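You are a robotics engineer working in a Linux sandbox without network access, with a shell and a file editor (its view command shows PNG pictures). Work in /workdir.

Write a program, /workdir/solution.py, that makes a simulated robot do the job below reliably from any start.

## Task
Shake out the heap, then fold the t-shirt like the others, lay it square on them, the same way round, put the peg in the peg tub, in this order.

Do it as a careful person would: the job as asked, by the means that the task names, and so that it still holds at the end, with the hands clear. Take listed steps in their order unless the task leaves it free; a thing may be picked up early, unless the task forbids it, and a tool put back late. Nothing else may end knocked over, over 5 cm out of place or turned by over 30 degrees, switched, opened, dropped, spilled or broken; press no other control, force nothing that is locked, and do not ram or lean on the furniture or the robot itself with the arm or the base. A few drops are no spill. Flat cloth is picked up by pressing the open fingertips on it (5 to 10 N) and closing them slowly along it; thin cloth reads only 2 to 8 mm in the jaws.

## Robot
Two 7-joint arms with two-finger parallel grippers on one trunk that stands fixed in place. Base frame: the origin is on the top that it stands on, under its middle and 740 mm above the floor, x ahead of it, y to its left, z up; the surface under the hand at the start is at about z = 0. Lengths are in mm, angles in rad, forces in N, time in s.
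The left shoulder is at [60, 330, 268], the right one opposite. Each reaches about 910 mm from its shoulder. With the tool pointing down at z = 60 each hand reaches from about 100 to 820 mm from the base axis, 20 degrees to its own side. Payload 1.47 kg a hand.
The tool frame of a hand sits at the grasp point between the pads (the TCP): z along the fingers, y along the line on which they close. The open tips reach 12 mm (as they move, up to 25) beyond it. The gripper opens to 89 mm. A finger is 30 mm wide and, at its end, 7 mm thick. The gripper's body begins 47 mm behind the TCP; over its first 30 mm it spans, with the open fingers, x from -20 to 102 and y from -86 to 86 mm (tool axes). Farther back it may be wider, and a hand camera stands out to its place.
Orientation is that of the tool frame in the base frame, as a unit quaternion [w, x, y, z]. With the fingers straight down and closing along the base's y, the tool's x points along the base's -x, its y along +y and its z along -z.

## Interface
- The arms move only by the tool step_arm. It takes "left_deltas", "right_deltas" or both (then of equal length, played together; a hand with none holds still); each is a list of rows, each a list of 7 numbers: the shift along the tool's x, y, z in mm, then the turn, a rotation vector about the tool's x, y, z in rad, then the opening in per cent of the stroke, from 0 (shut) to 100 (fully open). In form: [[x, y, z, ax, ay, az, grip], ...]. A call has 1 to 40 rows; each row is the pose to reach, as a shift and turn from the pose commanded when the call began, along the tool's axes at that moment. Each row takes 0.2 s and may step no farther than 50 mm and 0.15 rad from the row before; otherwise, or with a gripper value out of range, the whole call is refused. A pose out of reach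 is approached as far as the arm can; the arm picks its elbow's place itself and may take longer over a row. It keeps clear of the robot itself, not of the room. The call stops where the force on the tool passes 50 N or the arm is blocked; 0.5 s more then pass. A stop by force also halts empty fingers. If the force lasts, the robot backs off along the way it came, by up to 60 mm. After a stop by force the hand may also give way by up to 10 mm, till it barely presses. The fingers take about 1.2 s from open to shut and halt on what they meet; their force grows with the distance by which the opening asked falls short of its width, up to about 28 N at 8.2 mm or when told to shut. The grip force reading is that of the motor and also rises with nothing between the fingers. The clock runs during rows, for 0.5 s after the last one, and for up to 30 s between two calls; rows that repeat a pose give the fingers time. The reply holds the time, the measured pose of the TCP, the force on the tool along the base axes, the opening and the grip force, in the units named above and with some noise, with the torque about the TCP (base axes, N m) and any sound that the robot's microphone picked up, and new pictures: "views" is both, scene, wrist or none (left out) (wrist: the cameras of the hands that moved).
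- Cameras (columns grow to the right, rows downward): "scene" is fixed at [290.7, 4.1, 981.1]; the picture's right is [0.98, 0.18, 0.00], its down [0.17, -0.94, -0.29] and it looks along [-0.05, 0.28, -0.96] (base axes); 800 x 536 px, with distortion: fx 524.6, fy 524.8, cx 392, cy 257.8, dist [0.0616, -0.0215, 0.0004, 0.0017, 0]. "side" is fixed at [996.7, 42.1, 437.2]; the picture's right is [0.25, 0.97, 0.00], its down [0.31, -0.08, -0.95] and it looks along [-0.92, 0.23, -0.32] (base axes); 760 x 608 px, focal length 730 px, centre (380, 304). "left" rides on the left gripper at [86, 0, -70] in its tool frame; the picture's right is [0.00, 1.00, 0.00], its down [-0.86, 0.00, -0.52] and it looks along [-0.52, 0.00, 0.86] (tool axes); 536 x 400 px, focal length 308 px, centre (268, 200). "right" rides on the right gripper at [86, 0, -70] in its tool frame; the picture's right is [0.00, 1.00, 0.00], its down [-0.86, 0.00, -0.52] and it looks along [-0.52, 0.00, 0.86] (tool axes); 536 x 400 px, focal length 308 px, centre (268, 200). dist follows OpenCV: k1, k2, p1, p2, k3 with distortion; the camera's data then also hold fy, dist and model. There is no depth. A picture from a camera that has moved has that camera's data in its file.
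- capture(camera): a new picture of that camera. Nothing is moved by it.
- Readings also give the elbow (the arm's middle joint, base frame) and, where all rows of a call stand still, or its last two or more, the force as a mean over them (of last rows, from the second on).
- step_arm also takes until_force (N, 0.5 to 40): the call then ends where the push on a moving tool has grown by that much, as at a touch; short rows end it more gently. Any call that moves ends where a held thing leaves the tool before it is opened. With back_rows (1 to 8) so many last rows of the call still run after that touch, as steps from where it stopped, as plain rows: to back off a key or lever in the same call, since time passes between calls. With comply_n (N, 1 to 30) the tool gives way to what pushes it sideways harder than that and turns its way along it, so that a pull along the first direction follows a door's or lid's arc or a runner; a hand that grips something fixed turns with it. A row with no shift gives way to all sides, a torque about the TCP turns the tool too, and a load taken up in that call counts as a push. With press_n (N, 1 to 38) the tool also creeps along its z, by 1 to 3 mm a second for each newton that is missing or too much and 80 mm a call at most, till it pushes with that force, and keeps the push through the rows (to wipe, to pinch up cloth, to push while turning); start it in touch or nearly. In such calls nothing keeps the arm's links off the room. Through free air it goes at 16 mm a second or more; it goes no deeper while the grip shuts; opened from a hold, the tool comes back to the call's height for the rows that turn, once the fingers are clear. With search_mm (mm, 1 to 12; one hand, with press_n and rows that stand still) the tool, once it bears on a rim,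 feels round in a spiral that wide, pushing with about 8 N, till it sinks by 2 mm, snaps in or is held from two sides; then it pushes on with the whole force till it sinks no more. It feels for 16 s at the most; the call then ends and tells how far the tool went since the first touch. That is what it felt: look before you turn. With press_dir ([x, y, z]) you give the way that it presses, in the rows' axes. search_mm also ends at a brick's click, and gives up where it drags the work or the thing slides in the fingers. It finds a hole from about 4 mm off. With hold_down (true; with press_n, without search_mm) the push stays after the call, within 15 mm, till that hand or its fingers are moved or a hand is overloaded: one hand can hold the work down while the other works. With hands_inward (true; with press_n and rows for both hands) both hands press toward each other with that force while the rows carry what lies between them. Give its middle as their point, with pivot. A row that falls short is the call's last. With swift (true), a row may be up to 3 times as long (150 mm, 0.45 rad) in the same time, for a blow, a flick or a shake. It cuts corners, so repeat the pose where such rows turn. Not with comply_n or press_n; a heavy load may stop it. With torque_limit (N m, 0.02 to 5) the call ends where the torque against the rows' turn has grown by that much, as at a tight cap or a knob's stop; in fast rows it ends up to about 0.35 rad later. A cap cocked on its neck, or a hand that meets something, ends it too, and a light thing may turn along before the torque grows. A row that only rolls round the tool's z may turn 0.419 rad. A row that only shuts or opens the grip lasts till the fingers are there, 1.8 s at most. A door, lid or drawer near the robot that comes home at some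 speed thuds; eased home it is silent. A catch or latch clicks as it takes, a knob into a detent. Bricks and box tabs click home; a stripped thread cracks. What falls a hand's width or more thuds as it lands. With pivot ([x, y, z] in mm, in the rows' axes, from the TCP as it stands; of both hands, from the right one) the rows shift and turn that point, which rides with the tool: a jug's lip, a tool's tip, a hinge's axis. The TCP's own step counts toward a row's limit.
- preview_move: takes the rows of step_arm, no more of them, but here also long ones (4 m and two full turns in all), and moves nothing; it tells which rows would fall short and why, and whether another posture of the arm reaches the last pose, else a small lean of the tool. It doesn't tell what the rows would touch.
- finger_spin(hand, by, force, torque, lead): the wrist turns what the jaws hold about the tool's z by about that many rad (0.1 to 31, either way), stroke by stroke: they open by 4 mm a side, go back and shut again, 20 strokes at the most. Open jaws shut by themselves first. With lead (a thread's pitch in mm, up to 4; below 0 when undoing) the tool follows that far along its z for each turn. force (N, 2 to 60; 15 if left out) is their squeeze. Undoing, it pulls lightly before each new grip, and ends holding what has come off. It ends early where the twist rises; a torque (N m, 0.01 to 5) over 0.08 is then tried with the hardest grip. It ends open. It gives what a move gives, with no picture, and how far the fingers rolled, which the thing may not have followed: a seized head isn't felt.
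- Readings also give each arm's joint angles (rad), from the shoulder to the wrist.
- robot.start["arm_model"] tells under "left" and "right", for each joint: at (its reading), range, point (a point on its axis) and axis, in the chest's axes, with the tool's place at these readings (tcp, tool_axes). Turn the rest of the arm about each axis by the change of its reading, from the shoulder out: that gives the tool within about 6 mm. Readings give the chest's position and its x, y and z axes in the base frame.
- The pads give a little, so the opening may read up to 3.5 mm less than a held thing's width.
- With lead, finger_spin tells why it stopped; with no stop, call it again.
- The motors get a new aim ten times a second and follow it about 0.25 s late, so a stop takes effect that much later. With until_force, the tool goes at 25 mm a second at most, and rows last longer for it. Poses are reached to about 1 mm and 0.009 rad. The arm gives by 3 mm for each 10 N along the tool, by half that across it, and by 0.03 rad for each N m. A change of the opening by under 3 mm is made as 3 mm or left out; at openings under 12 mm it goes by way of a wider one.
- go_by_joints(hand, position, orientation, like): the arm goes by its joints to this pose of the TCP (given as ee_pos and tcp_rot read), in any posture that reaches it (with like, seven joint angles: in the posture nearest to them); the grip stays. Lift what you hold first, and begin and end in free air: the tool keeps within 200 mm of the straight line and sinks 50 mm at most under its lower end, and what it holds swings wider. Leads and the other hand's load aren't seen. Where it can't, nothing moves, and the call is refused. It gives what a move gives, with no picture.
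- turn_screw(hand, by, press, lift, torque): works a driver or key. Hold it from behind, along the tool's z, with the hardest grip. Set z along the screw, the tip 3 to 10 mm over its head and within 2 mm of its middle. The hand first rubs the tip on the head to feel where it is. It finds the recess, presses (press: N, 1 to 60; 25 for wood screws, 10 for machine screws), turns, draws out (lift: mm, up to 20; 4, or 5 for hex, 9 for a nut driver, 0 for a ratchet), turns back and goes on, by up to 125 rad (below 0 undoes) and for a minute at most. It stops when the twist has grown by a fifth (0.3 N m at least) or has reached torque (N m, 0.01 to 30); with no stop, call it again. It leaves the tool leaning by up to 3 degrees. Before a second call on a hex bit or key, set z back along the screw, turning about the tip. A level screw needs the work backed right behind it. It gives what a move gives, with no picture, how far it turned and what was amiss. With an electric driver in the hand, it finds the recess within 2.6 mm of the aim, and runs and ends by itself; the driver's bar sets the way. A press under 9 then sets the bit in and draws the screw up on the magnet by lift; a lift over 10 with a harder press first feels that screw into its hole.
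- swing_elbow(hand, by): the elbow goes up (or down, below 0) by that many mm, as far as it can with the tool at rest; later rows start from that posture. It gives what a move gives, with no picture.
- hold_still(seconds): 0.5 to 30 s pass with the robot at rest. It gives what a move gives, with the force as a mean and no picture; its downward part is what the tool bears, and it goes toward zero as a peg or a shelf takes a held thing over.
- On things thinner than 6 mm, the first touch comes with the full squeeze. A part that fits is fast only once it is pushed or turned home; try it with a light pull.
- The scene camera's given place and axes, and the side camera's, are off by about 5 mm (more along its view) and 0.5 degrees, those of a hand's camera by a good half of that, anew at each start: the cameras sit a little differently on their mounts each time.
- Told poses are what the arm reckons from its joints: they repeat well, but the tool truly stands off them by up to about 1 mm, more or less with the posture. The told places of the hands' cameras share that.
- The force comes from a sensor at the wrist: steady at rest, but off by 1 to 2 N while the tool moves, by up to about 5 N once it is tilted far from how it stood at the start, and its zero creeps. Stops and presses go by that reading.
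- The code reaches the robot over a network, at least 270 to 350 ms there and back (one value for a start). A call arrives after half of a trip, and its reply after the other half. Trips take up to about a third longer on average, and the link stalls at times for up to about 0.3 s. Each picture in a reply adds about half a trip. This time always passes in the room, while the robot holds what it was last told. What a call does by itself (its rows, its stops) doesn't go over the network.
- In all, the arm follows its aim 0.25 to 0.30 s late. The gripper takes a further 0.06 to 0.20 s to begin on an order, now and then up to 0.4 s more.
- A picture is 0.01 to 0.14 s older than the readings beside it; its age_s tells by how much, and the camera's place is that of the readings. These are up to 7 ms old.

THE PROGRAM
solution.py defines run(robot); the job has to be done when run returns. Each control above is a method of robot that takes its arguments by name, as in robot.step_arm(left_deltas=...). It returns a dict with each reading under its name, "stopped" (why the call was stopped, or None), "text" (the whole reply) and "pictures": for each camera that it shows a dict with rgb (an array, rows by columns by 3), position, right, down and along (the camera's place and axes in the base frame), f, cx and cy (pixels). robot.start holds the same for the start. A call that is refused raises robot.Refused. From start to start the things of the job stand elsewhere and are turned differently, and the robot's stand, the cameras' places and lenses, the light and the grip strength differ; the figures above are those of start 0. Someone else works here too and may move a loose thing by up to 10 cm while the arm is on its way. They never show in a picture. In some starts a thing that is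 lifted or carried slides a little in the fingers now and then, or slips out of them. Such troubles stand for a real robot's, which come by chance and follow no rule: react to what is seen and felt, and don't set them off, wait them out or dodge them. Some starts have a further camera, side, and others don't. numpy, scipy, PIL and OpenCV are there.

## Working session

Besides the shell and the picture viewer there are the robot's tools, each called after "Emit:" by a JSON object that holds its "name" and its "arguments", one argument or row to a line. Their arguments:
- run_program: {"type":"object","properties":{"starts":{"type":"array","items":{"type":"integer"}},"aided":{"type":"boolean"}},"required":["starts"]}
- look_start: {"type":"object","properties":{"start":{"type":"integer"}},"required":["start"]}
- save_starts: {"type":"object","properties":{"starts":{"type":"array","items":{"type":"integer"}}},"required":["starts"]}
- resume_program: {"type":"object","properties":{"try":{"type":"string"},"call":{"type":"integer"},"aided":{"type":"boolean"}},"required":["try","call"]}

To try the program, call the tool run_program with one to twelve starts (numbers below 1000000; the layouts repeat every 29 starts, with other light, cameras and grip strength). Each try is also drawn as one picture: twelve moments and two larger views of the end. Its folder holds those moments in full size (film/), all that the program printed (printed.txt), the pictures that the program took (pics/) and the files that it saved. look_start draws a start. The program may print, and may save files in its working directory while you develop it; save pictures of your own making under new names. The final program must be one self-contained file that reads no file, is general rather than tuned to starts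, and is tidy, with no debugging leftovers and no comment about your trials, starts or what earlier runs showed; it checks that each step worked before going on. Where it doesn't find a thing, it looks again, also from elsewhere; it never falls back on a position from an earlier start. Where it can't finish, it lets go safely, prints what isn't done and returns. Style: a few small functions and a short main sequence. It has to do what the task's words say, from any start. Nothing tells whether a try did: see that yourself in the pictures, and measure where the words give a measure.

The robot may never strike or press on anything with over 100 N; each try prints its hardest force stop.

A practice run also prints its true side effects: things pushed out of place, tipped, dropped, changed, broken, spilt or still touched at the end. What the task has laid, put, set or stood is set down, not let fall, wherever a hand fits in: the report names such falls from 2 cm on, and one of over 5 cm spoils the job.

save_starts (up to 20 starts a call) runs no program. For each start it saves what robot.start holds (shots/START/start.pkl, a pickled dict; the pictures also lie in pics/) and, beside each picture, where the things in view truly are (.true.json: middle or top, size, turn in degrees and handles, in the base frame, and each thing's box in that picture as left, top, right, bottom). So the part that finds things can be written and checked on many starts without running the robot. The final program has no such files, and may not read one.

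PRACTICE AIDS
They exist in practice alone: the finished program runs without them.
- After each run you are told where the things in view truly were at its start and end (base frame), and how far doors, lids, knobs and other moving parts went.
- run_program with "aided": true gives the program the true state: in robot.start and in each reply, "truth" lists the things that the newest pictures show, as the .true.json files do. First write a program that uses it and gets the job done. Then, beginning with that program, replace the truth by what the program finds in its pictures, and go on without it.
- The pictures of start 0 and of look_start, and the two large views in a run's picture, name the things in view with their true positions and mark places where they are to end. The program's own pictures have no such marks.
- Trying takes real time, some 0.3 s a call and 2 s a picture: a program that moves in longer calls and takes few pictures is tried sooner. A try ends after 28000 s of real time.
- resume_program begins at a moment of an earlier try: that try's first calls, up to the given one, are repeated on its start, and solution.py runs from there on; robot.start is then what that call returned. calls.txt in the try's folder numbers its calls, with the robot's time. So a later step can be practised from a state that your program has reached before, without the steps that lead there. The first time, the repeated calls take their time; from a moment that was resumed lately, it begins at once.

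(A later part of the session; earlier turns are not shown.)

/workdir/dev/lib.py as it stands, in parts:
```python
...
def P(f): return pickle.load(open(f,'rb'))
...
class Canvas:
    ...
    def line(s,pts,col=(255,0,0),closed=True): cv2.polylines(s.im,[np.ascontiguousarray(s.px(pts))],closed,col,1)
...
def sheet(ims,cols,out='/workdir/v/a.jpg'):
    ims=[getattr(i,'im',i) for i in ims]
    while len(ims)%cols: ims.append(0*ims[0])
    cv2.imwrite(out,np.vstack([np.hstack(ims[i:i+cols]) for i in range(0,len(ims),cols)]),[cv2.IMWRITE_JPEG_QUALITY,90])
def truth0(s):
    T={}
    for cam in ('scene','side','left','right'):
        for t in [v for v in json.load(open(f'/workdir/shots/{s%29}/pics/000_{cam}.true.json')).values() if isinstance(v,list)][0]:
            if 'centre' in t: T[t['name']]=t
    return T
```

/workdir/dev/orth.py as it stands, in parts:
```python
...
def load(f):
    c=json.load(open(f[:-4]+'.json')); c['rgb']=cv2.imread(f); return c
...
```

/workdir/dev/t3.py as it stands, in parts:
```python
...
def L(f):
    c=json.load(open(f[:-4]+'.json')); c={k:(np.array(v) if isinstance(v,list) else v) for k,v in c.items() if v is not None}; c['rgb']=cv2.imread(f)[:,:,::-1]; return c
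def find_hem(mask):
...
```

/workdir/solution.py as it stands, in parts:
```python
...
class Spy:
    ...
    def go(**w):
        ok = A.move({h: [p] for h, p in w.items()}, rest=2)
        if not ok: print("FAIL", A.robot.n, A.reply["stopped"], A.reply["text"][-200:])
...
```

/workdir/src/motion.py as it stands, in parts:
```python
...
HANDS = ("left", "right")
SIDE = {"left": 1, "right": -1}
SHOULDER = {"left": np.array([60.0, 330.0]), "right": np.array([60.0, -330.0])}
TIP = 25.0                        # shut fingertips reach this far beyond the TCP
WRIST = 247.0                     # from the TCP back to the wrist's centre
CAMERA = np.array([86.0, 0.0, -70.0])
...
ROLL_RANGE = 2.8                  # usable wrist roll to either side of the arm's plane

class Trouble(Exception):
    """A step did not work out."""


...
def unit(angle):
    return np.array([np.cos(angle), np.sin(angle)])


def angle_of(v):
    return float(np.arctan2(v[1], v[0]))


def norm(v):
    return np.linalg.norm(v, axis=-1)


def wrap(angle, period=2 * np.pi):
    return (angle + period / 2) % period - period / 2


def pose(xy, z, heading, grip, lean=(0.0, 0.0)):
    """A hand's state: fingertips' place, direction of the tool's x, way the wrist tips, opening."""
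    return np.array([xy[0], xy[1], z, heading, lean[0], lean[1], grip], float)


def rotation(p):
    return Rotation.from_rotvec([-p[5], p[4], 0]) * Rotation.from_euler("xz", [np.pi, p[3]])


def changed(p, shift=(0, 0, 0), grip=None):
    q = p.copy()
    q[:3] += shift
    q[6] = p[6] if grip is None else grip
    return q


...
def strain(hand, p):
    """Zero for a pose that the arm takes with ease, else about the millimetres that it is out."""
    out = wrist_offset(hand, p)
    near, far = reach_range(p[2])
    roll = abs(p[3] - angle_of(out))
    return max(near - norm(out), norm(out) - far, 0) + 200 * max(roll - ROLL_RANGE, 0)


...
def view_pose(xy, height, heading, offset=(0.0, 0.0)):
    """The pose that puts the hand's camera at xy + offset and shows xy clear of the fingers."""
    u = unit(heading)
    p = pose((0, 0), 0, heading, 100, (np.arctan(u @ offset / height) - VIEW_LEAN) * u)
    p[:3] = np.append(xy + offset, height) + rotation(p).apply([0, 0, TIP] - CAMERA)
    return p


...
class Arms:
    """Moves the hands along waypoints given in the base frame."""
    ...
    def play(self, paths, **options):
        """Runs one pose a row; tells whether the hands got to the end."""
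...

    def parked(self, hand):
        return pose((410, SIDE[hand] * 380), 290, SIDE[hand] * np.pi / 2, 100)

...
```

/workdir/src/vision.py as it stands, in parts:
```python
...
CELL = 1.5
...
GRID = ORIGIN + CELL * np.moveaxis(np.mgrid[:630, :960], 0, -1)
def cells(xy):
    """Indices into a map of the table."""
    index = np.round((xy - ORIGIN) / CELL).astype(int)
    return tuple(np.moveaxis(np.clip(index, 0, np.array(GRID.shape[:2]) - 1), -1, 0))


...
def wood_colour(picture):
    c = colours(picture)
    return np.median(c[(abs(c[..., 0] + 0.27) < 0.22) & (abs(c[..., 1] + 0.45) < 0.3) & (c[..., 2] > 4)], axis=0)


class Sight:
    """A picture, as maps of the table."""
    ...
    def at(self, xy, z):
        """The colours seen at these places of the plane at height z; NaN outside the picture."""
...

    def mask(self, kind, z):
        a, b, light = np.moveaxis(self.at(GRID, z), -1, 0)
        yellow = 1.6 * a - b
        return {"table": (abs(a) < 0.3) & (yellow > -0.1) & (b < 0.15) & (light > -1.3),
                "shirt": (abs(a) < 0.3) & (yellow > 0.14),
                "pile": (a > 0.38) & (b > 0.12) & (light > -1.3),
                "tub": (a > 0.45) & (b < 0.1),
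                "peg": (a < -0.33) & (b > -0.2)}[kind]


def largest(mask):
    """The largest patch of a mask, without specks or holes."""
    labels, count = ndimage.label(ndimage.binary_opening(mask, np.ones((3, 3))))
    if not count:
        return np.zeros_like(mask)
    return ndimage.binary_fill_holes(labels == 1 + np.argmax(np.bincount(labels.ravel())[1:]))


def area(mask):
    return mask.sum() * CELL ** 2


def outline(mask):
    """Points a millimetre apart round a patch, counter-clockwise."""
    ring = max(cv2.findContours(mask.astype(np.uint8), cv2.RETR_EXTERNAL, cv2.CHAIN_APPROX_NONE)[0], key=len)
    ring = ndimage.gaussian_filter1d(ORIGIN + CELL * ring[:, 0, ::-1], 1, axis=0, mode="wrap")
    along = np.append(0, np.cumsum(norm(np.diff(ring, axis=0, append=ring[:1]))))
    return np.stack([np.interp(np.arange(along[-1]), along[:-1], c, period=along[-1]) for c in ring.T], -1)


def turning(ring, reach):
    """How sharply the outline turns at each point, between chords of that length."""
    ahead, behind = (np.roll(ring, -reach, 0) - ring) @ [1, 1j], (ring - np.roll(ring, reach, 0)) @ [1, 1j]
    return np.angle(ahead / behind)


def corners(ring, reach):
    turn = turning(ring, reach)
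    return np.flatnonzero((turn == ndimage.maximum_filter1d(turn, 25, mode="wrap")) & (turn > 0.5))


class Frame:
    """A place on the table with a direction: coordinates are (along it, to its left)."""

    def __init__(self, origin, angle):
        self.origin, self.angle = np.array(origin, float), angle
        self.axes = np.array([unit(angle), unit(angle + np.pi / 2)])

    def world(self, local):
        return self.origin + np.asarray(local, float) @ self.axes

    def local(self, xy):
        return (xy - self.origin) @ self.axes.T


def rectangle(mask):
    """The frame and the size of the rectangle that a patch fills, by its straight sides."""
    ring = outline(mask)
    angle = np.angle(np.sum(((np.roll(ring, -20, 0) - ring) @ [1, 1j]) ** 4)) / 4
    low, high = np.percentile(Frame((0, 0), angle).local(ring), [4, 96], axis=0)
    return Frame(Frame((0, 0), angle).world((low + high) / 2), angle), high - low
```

View /workdir/v/a.jpg

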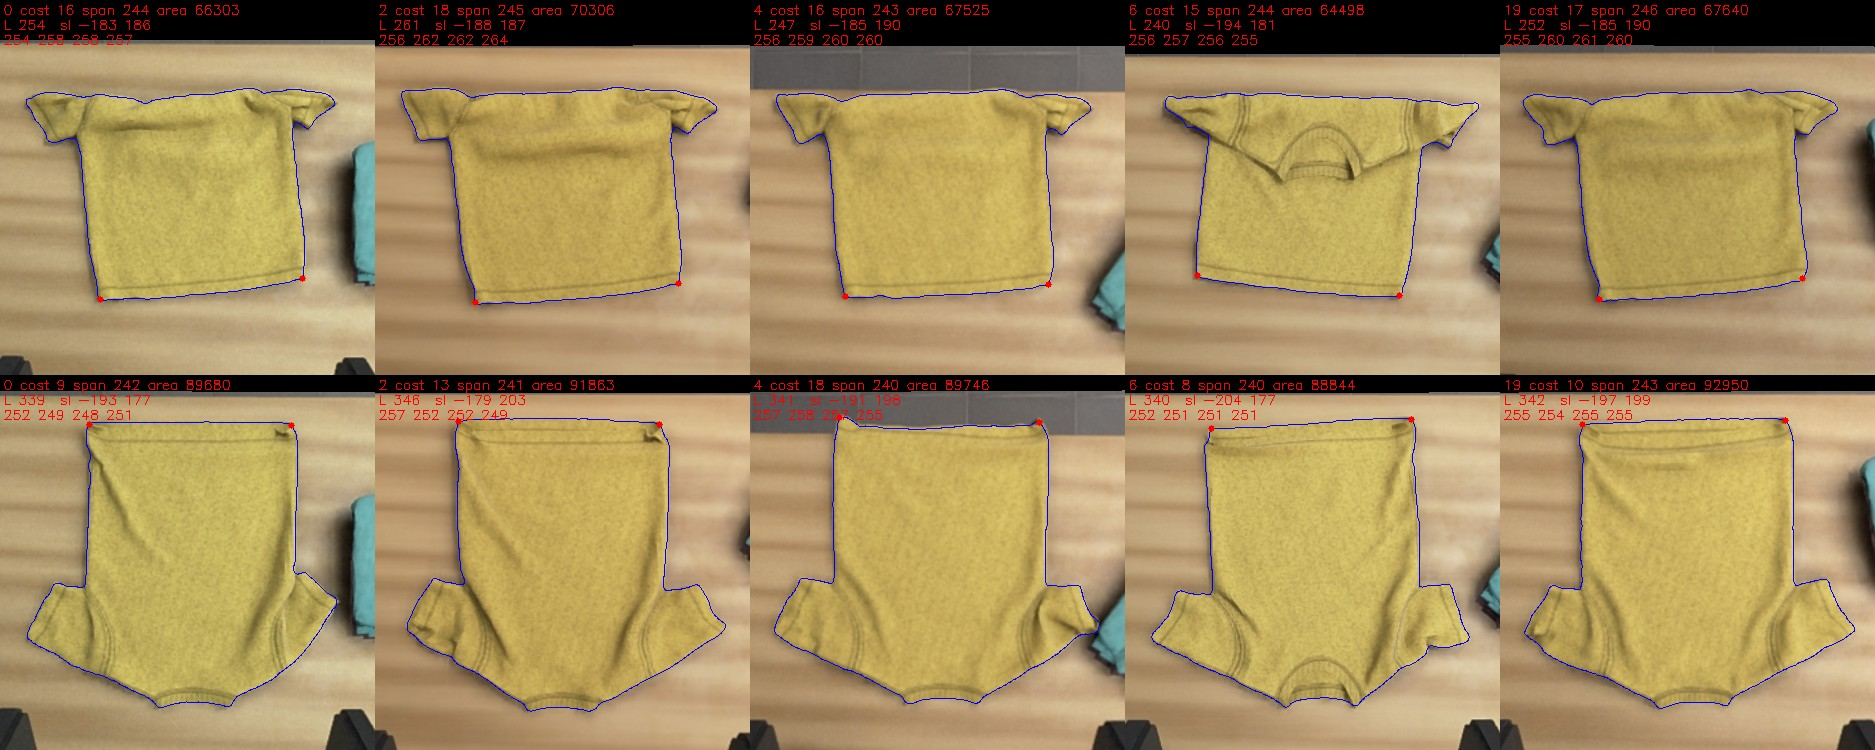

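```bash
cd /workdir && cat >> src/vision.py <<'E'


def neckline(sight, collar, z):
    """How clearly the low arc of a front neckline shows; the frame points inward from the collar's edge."""
    light = sight.at(collar.world(np.moveaxis(np.mgrid[:90, -70:71], 0, -1)), z)[..., 2]
    light = np.nan_to_num(light, nan=0.0)
    dark = np.clip(ndimage.gaussian_filter(light, 4) - ndimage.gaussian_filter(light, 1), -0.04, 0.04)
    t = np.linspace(-0.9, 0.9, 25)
    return max(ndimage.map_coordinates(dark, [depth - bow * (1 - np.cos(t)), 70 + shift + 42 * np.sin(t)], order=1).mean()
               for depth in range(36, 68) for shift in range(-15, 16, 3) for bow in (30, 45, 60))
E
cat > dev/t4.py <<'E'
exec(open('dev/t3.py').read().split('ims=[]')[0])
for s in (0,2,4,6,19):
  fs=sorted(glob.glob(f'runs/012_start{s}/pics/0[1-9]*_right.png')); w=wood_colour(L(fs[0]))
  p=L(fs[1]); S=Sight(p,w); m=largest(S.mask('shirt',3)); cost,h=find_hem(m)
  F=Frame(h.mean(0),angle_of(h[1]-h[0])+np.pi/2); l=F.local(GRID[m]); top=l[l[:,0]>l[:,0].max()-15]
  print(s,'face %.3f'%neckline(S,Frame(F.world([l[:,0].max(),top[:,1].mean()]),F.angle+np.pi),4))
ims=[];maps=[]
for s in (4,6,16,23,11,12,15,1):
    d=f'runs/013_start{s}/'; T=truth0(s); log=open(d+'log.txt').read()
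    W={h:wood_colour(P(d+f'i_{h}.pkl')) for h in HANDS}; W['scene']=wood_colour(P(d+'o_scene.pkl'))
    def sight(n):
        m=re.search(rf'^{n} (\w+)',log,re.M); return Sight(P(d+n+'.pkl'),W[m.group(1)]) if m else None
    S=sight('pile'); out=f'{s}: '
    if S and s not in (11,16):
        m=largest(S.mask('pile',38)); F,size=rectangle(m); t=T['folded teal t-shirt']
        sc=[neckline(S,Frame(F.origin-size[k%2]/2*unit(F.angle+k*np.pi/2),F.angle+k*np.pi/2),40) for k in range(4)]
        out+=f"pile err {(F.origin-t['centre'][:2]).round()} size {size.round()} ang {np.degrees(wrap(F.angle+np.argmax(sc)*np.pi/2-np.radians(t['yaw']-90))):.1f} {np.round(sc,3)}"
        C=Canvas(S.picture,F.origin,120,1.,40); C.line(F.world(np.array([[1,1],[1,-1],[-1,-1],[-1,1]])*size/2)); ims.append(C)
    S=sight('peg'); m=largest(S.mask('peg',10)); pts=GRID[m]; c=pts.mean(0); a=angle_of(np.linalg.svd(pts-c,full_matrices=False)[2][0]); t=T['peg']
    out+=f" peg {(c-t['centre'][:2]).round()} {np.degrees(wrap(a-np.radians(t['yaw']+90),np.pi)):.0f} A{area(m):.0f}"
    S=sight('tub'); m=largest(S.mask('tub',48)); F,size=rectangle(m); t=T['peg tub']
    out+=f" tub {(F.origin-t['centre'][:2]).round()} {size.round()} {np.degrees(wrap(F.angle-np.radians(t['yaw']),np.pi/2)):.0f}"
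    print(out)
    Ss=[Sight(P(d+n+'.pkl'),W[n[2:]]) for n in ('o_left','o_right','i_left','i_right','o_scene')]
    free=np.any([S.mask('table',0) for S in Ss],0); im=np.dstack([free*200]*3).astype(np.uint8)
    for k,z,col in (('pile',38,(200,200,0)),('tub',48,(0,200,0)),('peg',10,(0,0,255)),('shirt',10,(0,200,200))):
        im[largest(np.sum([S.mask(k,z) for S in Ss],0)>=1)]=col
    maps.append(cv2.resize(im[::-1,::-1].copy(),None,fx=.495,fy=.495,interpolation=cv2.INTER_AREA))
sheet(ims,6,'v/b.jpg'); sheet(maps,4)
a,b=cv2.imread('v/a.jpg'),cv2.imread('v/b.jpg'); cv2.imwrite('v/a.jpg',np.vstack([a,np.pad(b,((0,0),(0,a.shape[1]-b.shape[1]),(0,0)))]))
E
python3 dev/t4.py
```

```text
0 face 0.007
2 face 0.007
4 face 0.008
6 face 0.040
19 face 0.006
4: pile err [ 0. -3.] size [160. 150.] ang 0.3 [0.039 0.011 0.007 0.011] peg [-2. -3.] -1 A938 tub [ 1. -3.] [105. 107.] -0
6: pile err [ 1. -4.] size [162. 151.] ang 1.3 [0.039 0.011 0.007 0.011] peg [-1. -0.] 1 A947 tub [ 1. -1.] [109. 109.] 1
16:  peg [-7.  2.] 0 A1001 tub [-5.  1.] [111. 112.] 0
23: pile err [-1. -3.] size [163. 153.] ang 0.0 [0.039 0.012 0.007 0.011] peg [-16.  10.] 7 A459 tub [-3. -1.] [107. 107.] 0
11:  peg [3. 2.] 2 A896 tub [2. 1.] [107. 107.] -0
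12:  peg [-7. 18.] 1 A439 tub [2. 1.] [107. 108.] 0
15: pile err [4. 1.] size [161. 151.] ang 0.5 [0.039 0.011 0.007 0.011] peg [ 0. -1.] -0 A979 tub [-0. -1.] [109. 109.] 1
1: pile err [-0. -1.] size [159. 149.] ang 0.3 [0.039 0.012 0.006 0.011] peg [-3.  1.] 1 A855 tub [ 1. -2.] [107. 107.] -0
```

View /workdir/v/a.jpg

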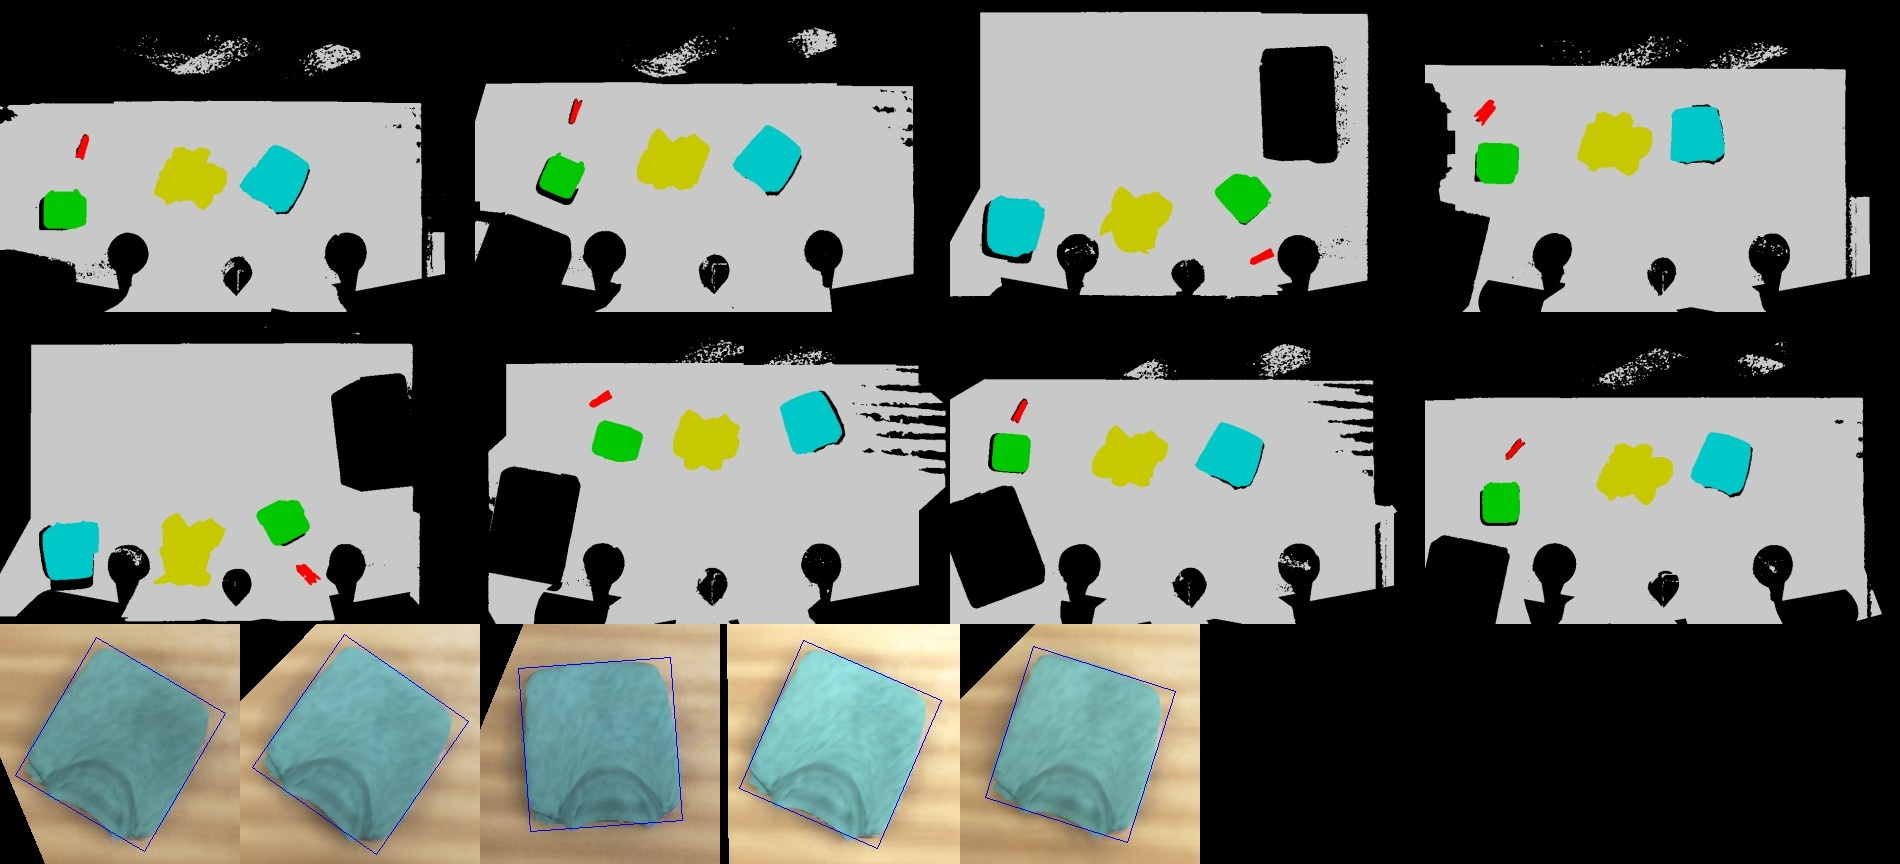

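```bash
cd /workdir
python3 - <<'E'
import re
s=open('/workdir/src/vision.py').read()
s=s[:s.index('def corners(')]
s=s.replace('''    def mask(self, kind, z):
        a, b, light = np.moveaxis(self.at(GRID, z), -1, 0)
        yellow = 1.6 * a - b
        return {''','''    def mask(self, kind, z):
        a, b, light = np.moveaxis(self.at(GRID, z), -1, 0)
        yellow = 1.6 * a - b
        return {''')
s=s.replace('''    labels, count = ndimage.label(ndimage.binary_opening(mask, np.ones((3, 3))))
''','''    mask = cv2.morphologyEx(mask.astype(np.uint8), cv2.MORPH_OPEN, np.ones((3, 3)))
    labels, count = ndimage.label(cv2.morphologyEx(mask, cv2.MORPH_CLOSE, np.ones((7, 7))))
''').replace("return np.zeros_like(mask)","return labels > 0")
s+='''def corners(ring, reach):
    turn = turning(ring, reach)
    return np.flatnonzero((turn == ndimage.maximum_filter1d(turn, 25, mode="wrap")) & (turn > 0.5))


def middle(mask):
    return (GRID[mask].min(axis=0) + GRID[mask].max(axis=0)) / 2


def rectangle(mask):
    """The frame and the size of the rectangle that a patch fills, by its straight sides."""
    ring = outline(mask)
    angle = np.angle(np.sum(((np.roll(ring, -20, 0) - ring) @ [1, 1j]) ** 4)) / 4
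    low, high = np.percentile(Frame((0, 0), angle).local(ring), [4, 96], axis=0)
    return Frame(Frame((0, 0), angle).world((low + high) / 2), angle), high - low


def neckline(sight, collar, z):
    """How clearly the low arc of a front neckline shows; the frame points inward from the collar's edge."""
    light = np.nan_to_num(sight.at(collar.world(np.moveaxis(np.mgrid[:90, -70:71], 0, -1)), z)[..., 2])
    dark = np.clip(ndimage.gaussian_filter(light, 4) - ndimage.gaussian_filter(light, 1), -0.04, 0.04) / 0.04
    t = np.linspace(-0.9, 0.9, 25)
    return max(ndimage.map_coordinates(dark, [depth - bow * (1 - np.cos(t)), 70 + shift + 42 * np.sin(t)], order=1).mean()
               for depth in range(36, 68) for shift in range(-15, 16, 3) for bow in (30, 45, 60))


def folded_shirt(sight, mask, z):
    """A folded shirt's frame (pointing away from its collar), length and width, and how well the collar shows."""
    frame, size = rectangle(mask)
    ways = [(frame.turned(k * np.pi / 2), np.roll(size, k)) for k in range(4)]
    shows = [neckline(sight, way.moved((-size[0] / 2, 0)), z) for way, size in ways]
    return (*ways[int(np.argmax(shows))], max(shows))


def find_hem(mask):
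    """The two corners of the hem (the body lies to the left of them), or None."""
    ring = outline(mask)
    skew, found = abs(turning(ring, 45) - np.pi / 2), corners(ring, 14)
    best, hem = 42, None
    for i in found:
        for j in found:
            edge = np.roll(ring, -i, 0)[:(j - i) % len(ring) + 1]
            span = norm(edge[-1] - edge[0])
            bulge = abs(Frame(edge[0], angle_of(edge[-1] - edge[0])).local(edge)[:, 1]).max()
            cost = bulge + abs(span - BODY_WIDTH) / 3 + 30 * min(skew[i], skew[j]) + 10 * max(skew[i], skew[j])
            if cost < best and abs(span - BODY_WIDTH) < 45:
                best, hem = cost, ring[[i, j]]
    return hem


def edges(frame, mask, stations):
    """Where a patch ends to the right and to the left of the frame's axis, at each station along it."""
    u, v = frame.local(GRID[mask]).T
    cuts = [v[abs(u - s) < 2] for s in stations]
    return np.array([(c.min(), c.max()) if len(c) else (0, 0) for c in cuts], float)


def body_frame(mask, rough):
    """From the middle of the hem along the middle of the body."""
    stations = np.arange(25, 165, 10)
    slope, shift = np.polyfit(stations, edges(rough, mask, stations).mean(axis=1), 1)
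    frame = rough.moved((0, shift)).turned(np.arctan(slope))
    u, v = frame.local(GRID[mask]).T
    return frame.moved((np.percentile(u[abs(v) < 30], 0.3) if (abs(v) < 30).any() else 0, 0))


def tip_pairs(masks):
    """Pairs of the cloth's corners that lie on the table, the sharpest and farthest apart first."""
    ring = outline(largest(np.sum(masks, axis=0) >= len(masks) - 1))
    votes = [(np.clip(turning(r, 8), 0, 1.4) * (norm(ring[:, None] - r) < 7)).max(axis=1) for r in map(outline, masks)]
    sharp = ndimage.gaussian_filter1d(np.sort(votes, axis=0)[1:].mean(axis=0), 3, mode="wrap")
    found = corners(ring, 12)
    pairs = [(norm(ring[i] - ring[j]) + 60 * (sharp[i] + sharp[j]), i, j) for i in found for j in found if i < j]
    return [ring[[i, j]] for _, i, j in sorted(pairs, reverse=True)]


def inside_corner(mask, corner, depth):
    """The place that deep in the cloth from one of its corners."""
    near = GRID[mask][norm(GRID[mask] - corner) < 35]
    return corner + depth * unit(angle_of(near.mean(axis=0) - corner)) if len(near) else corner
'''
open('/workdir/src/vision.py','w').write(s)

m=open('/workdir/src/motion.py').read()
m=m.replace('''def pose(xy, z''','''class Frame:
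    """A place on the table with a direction: coordinates are (along it, to its left)."""

    def __init__(self, origin, angle):
        self.origin, self.angle = np.array(origin, float), angle
        self.axes = np.array([unit(angle), unit(angle + np.pi / 2)])

    def world(self, local):
        return self.origin + np.asarray(local, float) @ self.axes

    def local(self, xy):
        return (xy - self.origin) @ self.axes.T

    def moved(self, local):
        return Frame(self.world(local), self.angle)

    def turned(self, angle):
        return Frame(self.origin, self.angle + angle)


def pose(xy, z''')
m=m.replace('''

class Trouble''','''
BODY_WIDTH, BODY_LENGTH, SLEEVE_SPAN = 248.0, 338.0, 375.0      # the shirt, lying flat


class Trouble''')
m=m.replace('''    return max(near - norm(out), norm(out) - far, 0) + 200 * max(roll - ROLL_RANGE, 0)''','''    crowded = max(260 - norm(p[:2] - SHOULDER[OTHER[hand]]), 0)
    return max(near - norm(out), norm(out) - far, 0) + 200 * max(roll - ROLL_RANGE, 0) + crowded''')
m=m.replace('''SHOULDER = {''','''OTHER = {"left": "right", "right": "left"}
SHOULDER = {''')
m=m[:m.index('    def parked(')]
m+='''    def go(self, ways, **options):
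        if not self.move(ways, **options):
            raise Trouble(self.reply["stopped"] or "a pose is out of reach")

    def park(self, *hands):
        rest = {h: pose((410, SIDE[h] * 380), 290, SIDE[h] * np.pi / 2, 100) for h in hands}
        ways = {h: [p] for h, p in rest.items() if norm(self.now(h)[:3] - p[:3]) > 20}
        if ways:
            self.go(ways)

    def choose(self, ways, cost=lambda way: 0):
        """The hand and the way that are easiest to take; the other hand makes room."""
        def effort(hand, way):
            p = now[hand]
            travel = 0.04 * norm(way[0][:2] - p[:2]) + 8 * (abs(way[0][3] - p[3]) + abs(way[-1][3] - way[0][3]))
            return max(strain(hand, q) for q in way) + travel + cost(way)
        now = {h: self.now(h) for h in HANDS}
        hand, way = min(((h, way) for h in HANDS for way in ways), key=lambda option: effort(*option))
        self.park(OTHER[hand])
        return hand, way

    def pinch(self, poses, thickness=0.0):
        """Presses the open fingertips on the cloth and closes them slowly; tells whether all hold some."""
        self.go({h: [changed(p, (0, 0, z)) for z in (150, 30 + thickness, 14 + thickness, 6 + thickness)]
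                 for h, p in poses.items()})
        opening = max(p[6] for p in poses.values())
        grips = [opening] * 3 + list(np.arange(opening - 7, 14, -7)) + [0, 0]
        self.play({h: [changed(self.now(h), grip=g) for g in grips] for h in poses}, press_n=7)
        return self.holding(*poses)

    def holding(self, *hands):
        return all(self.grip[h] == 0 and self.width(h) > 0.8 for h in hands)

    def release(self, *hands, opening=30):
        """Opens the fingers a little, draws them out along the tool and rises."""
        def way(p):
            out = changed(p, rotation(p).apply([0, 0, -60]))
            return [p, p, out, changed(out, (0, 0, 80))]
        self.move({h: way(changed(self.now(h), grip=opening)) for h in hands}, step=30)
'''
open('/workdir/src/motion.py','w').write(m)
E
cat > src/job.py <<'E'


# ---------------------------------------------------------------- the table

#          height of its outline, least area, camera height for a good look
THINGS = {"shirt": (3, 9000, 540), "pile": (38, 17000, 360), "tub": (48, 7500, 360), "peg": (10, 550, 360)}


class Table:
    """Where the things were last seen and where there is room."""

    def __init__(self, arms):
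        self.arms, self.wood, self.seen, self.top = arms, {}, {}, None

    def sight(self, camera):
        picture = self.arms.robot.capture(camera=camera)["pictures"][camera]
        if camera not in self.wood:
            self.wood[camera] = wood_colour(picture)
        return Sight(picture, self.wood[camera])

    def survey(self, x=370):
        """Looks over the whole table with both hands' cameras and the fixed one."""
        def view(hand, y):
            return {hand: [view_pose(np.array([x, SIDE[hand] * y]), 520, SIDE[hand] * np.pi / 2)]}
        self.arms.move({**view("left", 430), **view("right", 430)}, rest=2)
        sights = [self.sight(camera) for camera in ("scene", *HANDS)]
        for hand in HANDS:
            self.arms.park(OTHER[hand])
            self.arms.move(view(hand, 150), rest=2)
            sights.append(self.sight(hand))
        self.top = ndimage.binary_opening(np.any([s.mask("table", 0) for s in sights], axis=0), iterations=4)
        for kind, (z, least, _) in THINGS.items():
            mask = max((largest(s.mask(kind, z)) for s in sights), key=area)
            if area(mask) > least / 2:
                self.seen[kind] = mask

    def look(self, xy, height, offset=(0.0, 0.0)):
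        """A picture from above xy; slanted only where no arm gets there."""
        def cost(way):
            camera = way[0][:2] + rotation(way[0]).apply(CAMERA - [0, 0, TIP])[:2]
            wrist = way[0][:2] + WRIST * way[0][4:6]
            return 0.3 * norm(camera - xy - offset) + max(190 - wrist[0], 0) + max(abs(wrist[1]) - 450, 0)
        hand, way = self.arms.choose([[view_pose(xy, height, a, offset - slant * height * unit(a))]
                                      for a in np.arange(-10, 11) * np.pi / 8 for slant in (0, 0.2, 0.4)], cost)
        self.arms.move({hand: way}, rest=2)
        return self.sight(hand)

    def find(self, kind, z=None, height=None):
        """A picture with the thing in its middle, and the thing's patch on the table."""
        z, least, height = z or THINGS[kind][0], THINGS[kind][1], height or THINGS[kind][2]
        for attempt in range(5):
            if kind not in self.seen:
                self.survey(370 + 30 * attempt)
                continue
            aim = middle(self.seen.pop(kind))
            sight = self.look(aim, height)
            mask = largest(sight.mask(kind, z))
            if area(mask) > least / 3:
                self.seen[kind] = mask
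                if area(mask) > least and norm(middle(mask) - aim) < 35:
                    return sight, mask
        raise Trouble(f"the {kind} was not found")

    def room(self):
        """A map of the distance to the table's edge or to anything on it but the shirt; below zero in them."""
        free = self.top.copy()
        for kind in self.seen.keys() - {"shirt"}:
            free &= ndimage.distance_transform_edt(~self.seen[kind]) * CELL > 25
        return CELL * (ndimage.distance_transform_edt(free) - ndimage.distance_transform_edt(~free))

    def place_for(self, shape, direction):
        """Where to end a lay, as a frame along the drag, so that the half outline given lies clear and in reach."""
        half = np.concatenate([np.linspace(a, b, 5) for a, b in zip(shape, shape[1:])])
        ends = np.moveaxis(np.mgrid[150:700:8, -160:280:8], 0, -1).reshape(-1, 1, 2)
        room, options = self.room(), []
        for turn in np.linspace(-0.45, 0.45, 7):
            frame = Frame((0, 0), direction + turn)
            clear = np.minimum(room[cells(ends + frame.world(np.r_[half, half * [1, -1]]))], 22)
            cost = 12 * abs(turn) - clear.min(axis=1) - clear.mean(axis=1) + 0.01 * abs(ends[:, 0, 1])
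            for hand in HANDS:
                side = SIDE[hand] * np.cos(direction) * BODY_WIDTH / 2
                far = norm(ends + frame.world([(0, side), (half[:, 0].min(), side)]) - SHOULDER[hand])
                cost += 0.15 * (np.maximum(260 - far, 0) + np.maximum(far - 560, 0)).sum(axis=1)
            options.append((cost.min(), Frame(ends[cost.argmin(), 0], frame.angle)))
        return min(options, key=lambda option: option[0])[1]


# ---------------------------------------------------------------- shaking out

# Half outlines of the laid shirt, from where the hands end: held by its hem, and by other corners
BY_HEM = np.array([(30, 0), (30, 126), (-165, 126), (-168, 165), (-232, 192), (-270, 105), (-310, 45), (-310, 0)])
BY_TIPS = np.array([(15, 0), (15, 190), (-45, 170), (-50, 130), (-255, 135), (-255, 0)])


def both(frame, along, z, span, lean=0.0):
    """Both hands side by side across the frame's axis, with their cameras outward."""
    across = wrap(frame.angle, np.pi) + np.pi / 2
    return {h: pose(frame.world((along, 0)) + SIDE[h] * span / 2 * unit(across), z,
                    across - np.pi * (h == "right"), 0, (lean, 0)) for h in HANDS}


def in_turn(*steps):
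    return {h: [step[h] for step in steps] for h in steps[0]}


def pinch_poses(points):
    """A pinch for each hand at two points, closing across the line between them."""
    right, left = sorted(points, key=lambda xy: xy[1])
    across = angle_of(left - right)
    return {"left": pose(left, 0, across, 40), "right": pose(right, 0, across - np.pi, 40)}


def spread(arms, table, points, shape, direction):
    """Lifts the shirt at two points, pulls it taut, shakes it and drags it flat; gives the places of letting go."""
    end, length = table.place_for(shape, direction), 22 - shape[:, 0].min()
    poses = pinch_poses(points)
    arms.go({h: [changed(p, (0, 0, 250))] for h, p in poses.items()})
    if not arms.pinch(poses):
        raise Trouble("a corner was not caught")
    aloft, high, span = end.moved((-0.45 * length, 0)), length + 100, norm(points[0] - points[1]) - 10
    lifted = {h: changed(p, (0, 0, 110), 0) for h, p in poses.items()}
    arms.go(in_turn(lifted, both(aloft, 0, high, span)), rest=1)
    arms.move(in_turn(both(aloft, 0, high, SLEEVE_SPAN + 60)), step=5, until_force=2.5)
    span = norm(arms.now("left")[:2] - arms.now("right")[:2]) - 8
    if not arms.holding(*HANDS):
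        raise Trouble("the shirt slipped out of a hand")
    arms.go(in_turn(both(aloft, 0, high, span - 15)))
    beats = [(30, 60), (30, 60), (-30, -50), (-30, -50)] * 2 + [(0, 0)] * 3
    arms.play(in_turn(*[{h: changed(arms.now(h), (dx, 0, dz)) for h in HANDS} for dx, dz in beats]), swift=True)
    lean = 0.4 * max(np.cos(end.angle), 0)
    last = both(end, 0, 15, min(span, SLEEVE_SPAN - 55))
    arms.go(in_turn(both(aloft, 0, high, span)), rest=2)
    arms.go(in_turn(both(end, 20 - length, length + 40, span, lean), both(end, -length, length, span, lean),
                    both(end, -70, 85, span), last), step=35)
    arms.release(*HANDS)
    return np.array([p[:2] for p in last.values()])


def choose_tips(table, mask, used):
    """Two corners to lift a crumpled shirt by, other than those just let go."""
    centre = middle(mask)
    height = max(400, 1.6 * np.ptp(GRID[mask], axis=0).max())
    masks = [largest(table.look(centre, min(height, 540), 130 * unit(a)).mask("shirt", 3)) for a in np.arange(4) * np.pi / 2]
    masks = [m for m in masks if area(m) > 0.6 * area(mask)]
    for pair in tip_pairs(masks if len(masks) > 2 else [mask] * 2):
        if norm(pair[0] - pair[1]) > 165 and not (norm(pair[:, None] - used).min(axis=1) < 60).all():
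            return [inside_corner(mask, tip, 17) for tip in pair]
    raise Trouble("no corners to take the shirt by")


def is_flat(body, mask):
    u, v = body.local(GRID[mask]).T
    width = np.diff(edges(body, mask, np.arange(30, 160, 20))).min()
    return width > BODY_WIDTH - 15 and u.max() > BODY_LENGTH - 18 and min(v.max(), -v.min()) > SLEEVE_SPAN / 2 - 30


def front_is_up(sight, body, mask):
    """Of a shirt with its top turned over, the flap shows the other side; with no flap to see, it is a guess."""
    length = body.local(GRID[mask])[:, 0].max()
    if length > BODY_LENGTH - 25:
        return neckline(sight, body.moved((length, 0)).turned(np.pi), 4) > 0.55
    return max(neckline(sight, body.moved((2 * length - BODY_LENGTH + d, 0)), 8) for d in (-15, 15)) < 0.7


def shake_out(arms, table):
    """Ends with the shirt flat on its front; gives the frame of its body."""
    used = np.zeros((1, 2))
    for _ in range(9):
        sight, mask = table.find("shirt")
        hem = find_hem(mask)
        try:
            if hem is None:
                used = spread(arms, table, choose_tips(table, mask, used), BY_TIPS, 0.0)
                continue
            edge = Frame(hem.mean(axis=0), angle_of(hem[1] - hem[0]) + np.pi / 2)
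            body = body_frame(mask, edge)
            front = front_is_up(sight, body, mask)
            if is_flat(body, mask) and not front:
                return body, mask
            points = hem + edge.turned(0).world([(10, -5), (10, 5)]) - edge.origin
            used = spread(arms, table, points, BY_HEM, 0.0 if front == (np.cos(edge.angle) > 0) else np.pi)
        except Trouble as trouble:
            print("again:", trouble)
            let_go(arms, table)
    raise Trouble("the shirt would not lie flat")


def let_go(arms, table):
    """Sets down whatever the hands hold, where the shirt last lay, and takes them away."""
    holding = [h for h in HANDS if arms.holding(h)]
    arms.release(*[h for h in HANDS if h not in holding]) if len(holding) < 2 else None
    if holding and max(arms.now(h)[2] for h in holding) > 40:
        end = table.place_for(BY_TIPS, 0.0)
        span = norm(arms.now("left")[:2] - arms.now("right")[:2]) if len(holding) > 1 else 150
        ways = in_turn(both(end, -200, 330, span), both(end, -40, 25, span))
        arms.move({h: ways[h] for h in holding})
    if holding:
        arms.release(*holding)


# ---------------------------------------------------------------- folding

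def headings(closing):
    """All the headings at which the fingers close along that direction."""
    return wrap(closing, np.pi) + np.pi * np.arange(-1.5, 2)


def fold(arms, start, end, height, opening, lean, low):
    """Pinches the cloth at start and takes it over an arc to end."""
    way = angle_of(end - start)
    arcs = [[pose(start + (end - start) * s, 2 + height * np.sin(np.pi * k) + low * s, heading, 0, lean * k * unit(way))
             for k in np.linspace(0, 1, 13) for s in [(1 - np.cos(np.pi * k)) / 2]] for heading in headings(way)]
    hand, arc = arms.choose(arcs)
    for _ in range(3):
        if arms.pinch({hand: changed(arc[0], (0, 0, -2), opening)}):
            arms.move({hand: arc[1:]})
            break
        arms.release(hand, opening=opening)
    arms.release(hand)


def fold_shirt(arms, table, body, mask, width):
    """Folds both sides in and the hem up to the collar; gives the packet's frame, pointing to its fold."""
    for side in (1, -1):
        u, v = body.local(GRID[mask]).T * [[1], [side]]
        cuff = v > v.max() - 50
        u, v = u[cuff].mean(), v[cuff].mean()
        fold(arms, body.world((u, side * v)), body.world((u, side * (width + 12 - v))), 60, 36, 0.5, 10)
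        sight, mask = table.find("shirt", z=8)
    body = body_frame(mask, body)
    length = body.local(GRID[mask])[:, 0].max()
    fold(arms, body.world((16, 0)), body.world((length - 31, 0)), 130, 45, 0.5, 22)
    sight, mask = table.find("shirt", z=25, height=400)
    frame, size = rectangle(mask)
    turns = int(np.round(wrap(body.angle + np.pi - frame.angle) / (np.pi / 2)))
    return frame.turned(turns * np.pi / 2), np.roll(size, turns)


def stack(arms, packet, length, pile):
    """Lifts the packet by its fold and lays it on the pile, turned over so that its collar is on top."""
    def way(heading, turn):
        lift = [pose(packet.world((length / 2 - back, 0)), z, heading, 0) for back, z in ((10, 0), (30, 85), (120, 245))]
        return lift + [pose(pile.world((s, 0)), z, heading + turn, 0, lean * pile.axes[0]) for s, z, lean in (
            (-100, 245, 0), (-100, 210, 0), (-70, 175, 0.15), (-35, 140, 0.3), (0, 110, 0.45), (35, 81, 0.6),
            (70, 55, 0.75), (82, 46, 0.8))]
    turn = wrap(pile.angle + np.pi - packet.angle)
    hand, way = arms.choose([way(h, t) for h in headings(packet.angle) for t in (turn, turn - 2 * np.pi * np.sign(turn))])
    if not arms.pinch({hand: changed(way[0], grip=55)}, thickness=4):
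        raise Trouble("the folded shirt was not caught")
    arms.go({hand: way[1:4]}, step=30, rest=3)
    arms.go({hand: way[4:]}, step=20)
    arms.release(hand)


# ---------------------------------------------------------------- the peg

def put_peg(arms, table):
    tub, _ = rectangle(table.find("tub")[1])
    points = GRID[table.find("peg")[1]]
    centre = points.mean(axis=0)
    across = angle_of(np.linalg.svd(points - centre, full_matrices=False)[2][1])
    hand, (grasp, lower) = arms.choose([[pose(centre, 2, h, 55), pose(tub.origin, 6, h + wrap(tub.angle - h, np.pi / 2), 0)]
                                        for h in headings(across)])
    arms.go({hand: [changed(grasp, (0, 0, 120)), changed(grasp, (0, 0, 30))]})
    arms.move({hand: [grasp]}, step=8, until_force=8)
    arms.move({hand: [changed(arms.now(hand), grip=0)]}, rest=2)
    arms.go({hand: [changed(grasp, (0, 0, 66), 0), changed(lower, (0, 0, 62))]}, step=30)
    arms.move({hand: [lower]}, step=8, until_force=4)
    arms.release(hand, opening=38)
    table.find("tub")


def run(robot):
    arms = Arms(robot)
    table = Table(arms)
    table.survey()
    body, mask = shake_out(arms, table)
    packet, size = fold_shirt(arms, table, body, mask, 163)
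    pile, pile_size, _ = folded_shirt(*table.find("pile"), 40)
    stack(arms, packet, size[0], pile)
    table.look(pile.origin, 400)
    put_peg(arms, table)
    arms.park(*HANDS)
E
cat > dev/dbg.py <<'E'


import time as _time
_LOG = []
def _log(*a):
    with open("log.txt", "a") as f: print(*a, file=f)
class Spy:
    def __init__(self, robot):
        self._r, self.start, self.Refused, self.t0, self.n = robot, robot.start, robot.Refused, _time.time(), 0
    def __getattr__(self, name):
        f = getattr(self._r, name)
        def call(*a, **k):
            try:
                r = f(*a, **k)
            except self.Refused as e:
                _log("REFUSED", name, e); raise
            self.n += 1
            if name == "capture":
                _log(self.n, "capture", k); return r
            extra = [l[:200] for l in r.get("text", "").split("\n") if not l.startswith(("t:", "left_", "right_", "chest", "left joints", "right joints"))]
            s = [t for t in r.get("truth", None) or [] if "yellow" in t["name"]]
            s = f"{np.array(s[0]['own_corners']).astype(int).tolist()} open {s[0]['lies_open']} top {s[0]['top_z']}" if s else ""
            hands = [h for h in HANDS if h + "_deltas" in k] or HANDS
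            _log(self.n, name[:4], r.get("t"), *[f"{h[0]}{np.round(r[h+'_ee_pos']).astype(int).tolist()} F{r[h+'_force']} w{r[h+'_width']} e{np.round(r[h+'_elbow']).astype(int).tolist()}" for h in hands if h + "_ee_pos" in r], extra or "", s)
            return r
        return call
def _show(v):
    if isinstance(v, Frame): return f"F({v.origin[0]:.0f},{v.origin[1]:.0f},{np.degrees(v.angle):.0f})"
    if isinstance(v, np.ndarray): return f"mask{area(v):.0f}" if v.ndim == 2 and v.shape[0] > 100 else str(np.round(v, 1).tolist())[:120]
    if isinstance(v, (tuple, list)): return "(" + ",".join(map(_show, v[:6])) + ")"
    if isinstance(v, (float, np.floating)): return f"{v:.2f}"
    return "" if isinstance(v, (Arms, Table, Sight)) else str(v)[:60]
def _traced(f):
    def g(*a, **k):
        _log(">>", f.__name__, _show(a))
        try: r = f(*a, **k)
        except Trouble as e:
            _log("!!", f.__name__, e); raise
        _log("<<", f.__name__, _show(r)); return r
    return g
def _told(f):
    def g(*a, **k):
        r = f(*a, **k); _log("==", f.__name__, _show(r)); return r
    return g
for _n in "spread choose_tips fold fold_shirt stack put_peg let_go shake_out haul nudge tuck smooth".split():
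    if _n in globals(): globals()[_n] = _traced(globals()[_n])
for _n in "find_hem is_flat front_is_up folded_shirt rectangle body_frame".split():
    if _n in globals(): globals()[_n] = _told(globals()[_n])
Table.place_for = _told(Table.place_for)
_run = run
def run(robot):
    spy = Spy(robot)
    try: _run(spy)
    except Exception:
        import traceback; _log(traceback.format_exc()); print("CRASH", traceback.format_exc()[-300:])
    try: spy.capture(camera="side")
    except Exception: pass
E
cat > build.sh <<'E'
#!/bin/sh
cd /workdir
if [ "$1" = final ]; then cat src/motion.py src/vision.py src/job.py > solution.py
else cat src/motion.py src/vision.py src/job.py $1 dev/dbg.py > solution.py; fi
python3 -c "import solution" && wc -l solution.py
E
chmod +x build.sh; ./build.sh
cat > dev/lib.py <<'E'
import pickle,glob,json,sys,re,os
for f in ('motion','vision','job'): exec(open(f'/workdir/src/{f}.py').read())
def P(f): return pickle.load(open(f,'rb'))
def L(f):
    c=json.load(open(f[:-4]+'.json')); c={k:(np.array(v) if isinstance(v,list) else v) for k,v in c.items() if v is not None}; c['rgb']=cv2.imread(f)[:,:,::-1]; return c
def rgbmap(p,z=2,G=None):
    s=Sight(p,0); s.colours=p['rgb'][:,:,::-1].astype(np.float32); return np.nan_to_num(s.at(GRID if G is None else G,z)).astype(np.uint8)
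class Canvas:
    def __init__(s,p,c,half,res=.8,z=2):
        s.c,s.half,s.res=np.array(c,float),half,res; n=int(2*half/res)
        G=s.c+half-res*np.moveaxis(np.mgrid[:n,:n],0,-1); s.im=rgbmap(p,z,G).copy()
    def px(s,xy): return np.round((s.c+s.half-np.asarray(xy))/s.res).astype(np.int32)[...,::-1]
    def line(s,pts,col=(255,0,0),closed=True): cv2.polylines(s.im,[np.ascontiguousarray(s.px(pts))],closed,col,1)
    def dot(s,xy,col=(0,0,255),t='',r=3): q=tuple(int(v) for v in s.px(xy)); cv2.circle(s.im,q,r,col,-1); cv2.putText(s.im,t,(q[0]+4,q[1]),0,.42,col,1)
    def text(s,t,row=0): cv2.putText(s.im,t,(3,14+15*row),0,.45,(0,0,255),1)
def sheet(ims,cols,out='/workdir/v/a.jpg'):
    ims=[getattr(i,'im',i) for i in ims]
    while len(ims)%cols: ims.append(0*ims[0])
    cv2.imwrite(out,np.vstack([np.hstack(ims[i:i+cols]) for i in range(0,len(ims),cols)]),[cv2.IMWRITE_JPEG_QUALITY,88])
def truth0(s):
    T={}
    for cam in ('scene','side','left','right'):
        for t in [v for v in json.load(open(f'/workdir/shots/{s%29}/pics/000_{cam}.true.json')).values() if isinstance(v,list)][0]:
            if 'centre' in t: T[t['name']]=t
    return T
E
cat > dev/t5.py <<'E'
exec(open('dev/lib.py').read())
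import time
ims=[]
for s in (4,6,16,23,11,12,15,1):
    d=f'runs/013_start{s}/'
    W={h:wood_colour(P(d+f'o_{h}.pkl')) for h in HANDS+('scene',)}
    it=iter(('o_scene','o_left','o_right','i_left','i_right'))
    class A:
        move=park=lambda *a,**k:0
    T=Table(A()); T.sight=lambda c:Sight(P(d+next(it)+'.pkl'),W[c]); t=time.time(); T.survey(); t1=time.time()
    room=T.room(); im=np.dstack([np.clip(100+3*room,0,200)]*3).astype(np.uint8)
    for k,m in T.seen.items():
        if k!='shirt': im[m]=(0,200,0)
    out=[]
    for shape,dr,col in ((BY_TIPS,0,(255,0,0)),(BY_HEM,0,(0,0,255)),(BY_HEM,np.pi,(255,0,255))):
        F=T.place_for(shape,dr); pts=F.world(np.r_[shape,shape[::-1]*[1,-1]]); cv2.polylines(im,[np.stack(cells(pts)[::-1],-1).astype(np.int32)],True,col,2)
        out.append((F.origin.tolist(),round(F.angle,2),round(room[cells(pts)].min())))
    print(s,out,'%.1f %.1f'%(t1-t,time.time()-t1))
    ims.append(cv2.resize(im[::-1,::-1].copy(),None,fx=.495,fy=.495,interpolation=cv2.INTER_AREA))
sheet(ims,4)
E
python3 dev/t5.py
```

```text
711 solution.py
4 [([478.0, 160.0], np.float64(-0.0), 22), ([374.0, -160.0], np.float64(-0.45), 23), ([198.0, 272.0], np.float64(2.69), 20)] 2.4 0.8
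6 [([526.0, 112.0], np.float64(-0.0), 28), ([206.0, 16.0], np.float64(-0.0), 23), ([238.0, 96.0], np.float64(3.14), 21)] 2.4 0.8
16 [([542.0, 80.0], np.float64(-0.0), 22), ([590.0, 24.0], np.float64(-0.0), 30), ([270.0, 88.0], np.float64(2.99), 30)] 2.9 0.8
23 [([534.0, -80.0], np.float64(0.15), 26), ([214.0, 8.0], np.float64(-0.0), 20), ([262.0, -152.0], np.float64(3.44), 22)] 2.6 0.8
11 [([558.0, 0.0], np.float64(-0.0), 27), ([566.0, 0.0], np.float64(-0.0), 28), ([270.0, 96.0], np.float64(2.99), 27)] 2.4 0.7
12 [([566.0, 16.0], np.float64(-0.0), 30), ([534.0, 0.0], np.float64(-0.0), 63), ([246.0, 40.0], np.float64(2.99), 22)] 2.4 0.7
15 [([526.0, 152.0], np.float64(-0.3), 24), ([214.0, 0.0], np.float64(-0.0), 20), ([278.0, 240.0], np.float64(2.84), 26)] 2.0 0.7
1 [([526.0, 96.0], np.float64(-0.0), 23), ([222.0, 32.0], np.float64(-0.0), 20), ([246.0, 256.0], np.float64(2.69), 21)] 2.2 0.8
```

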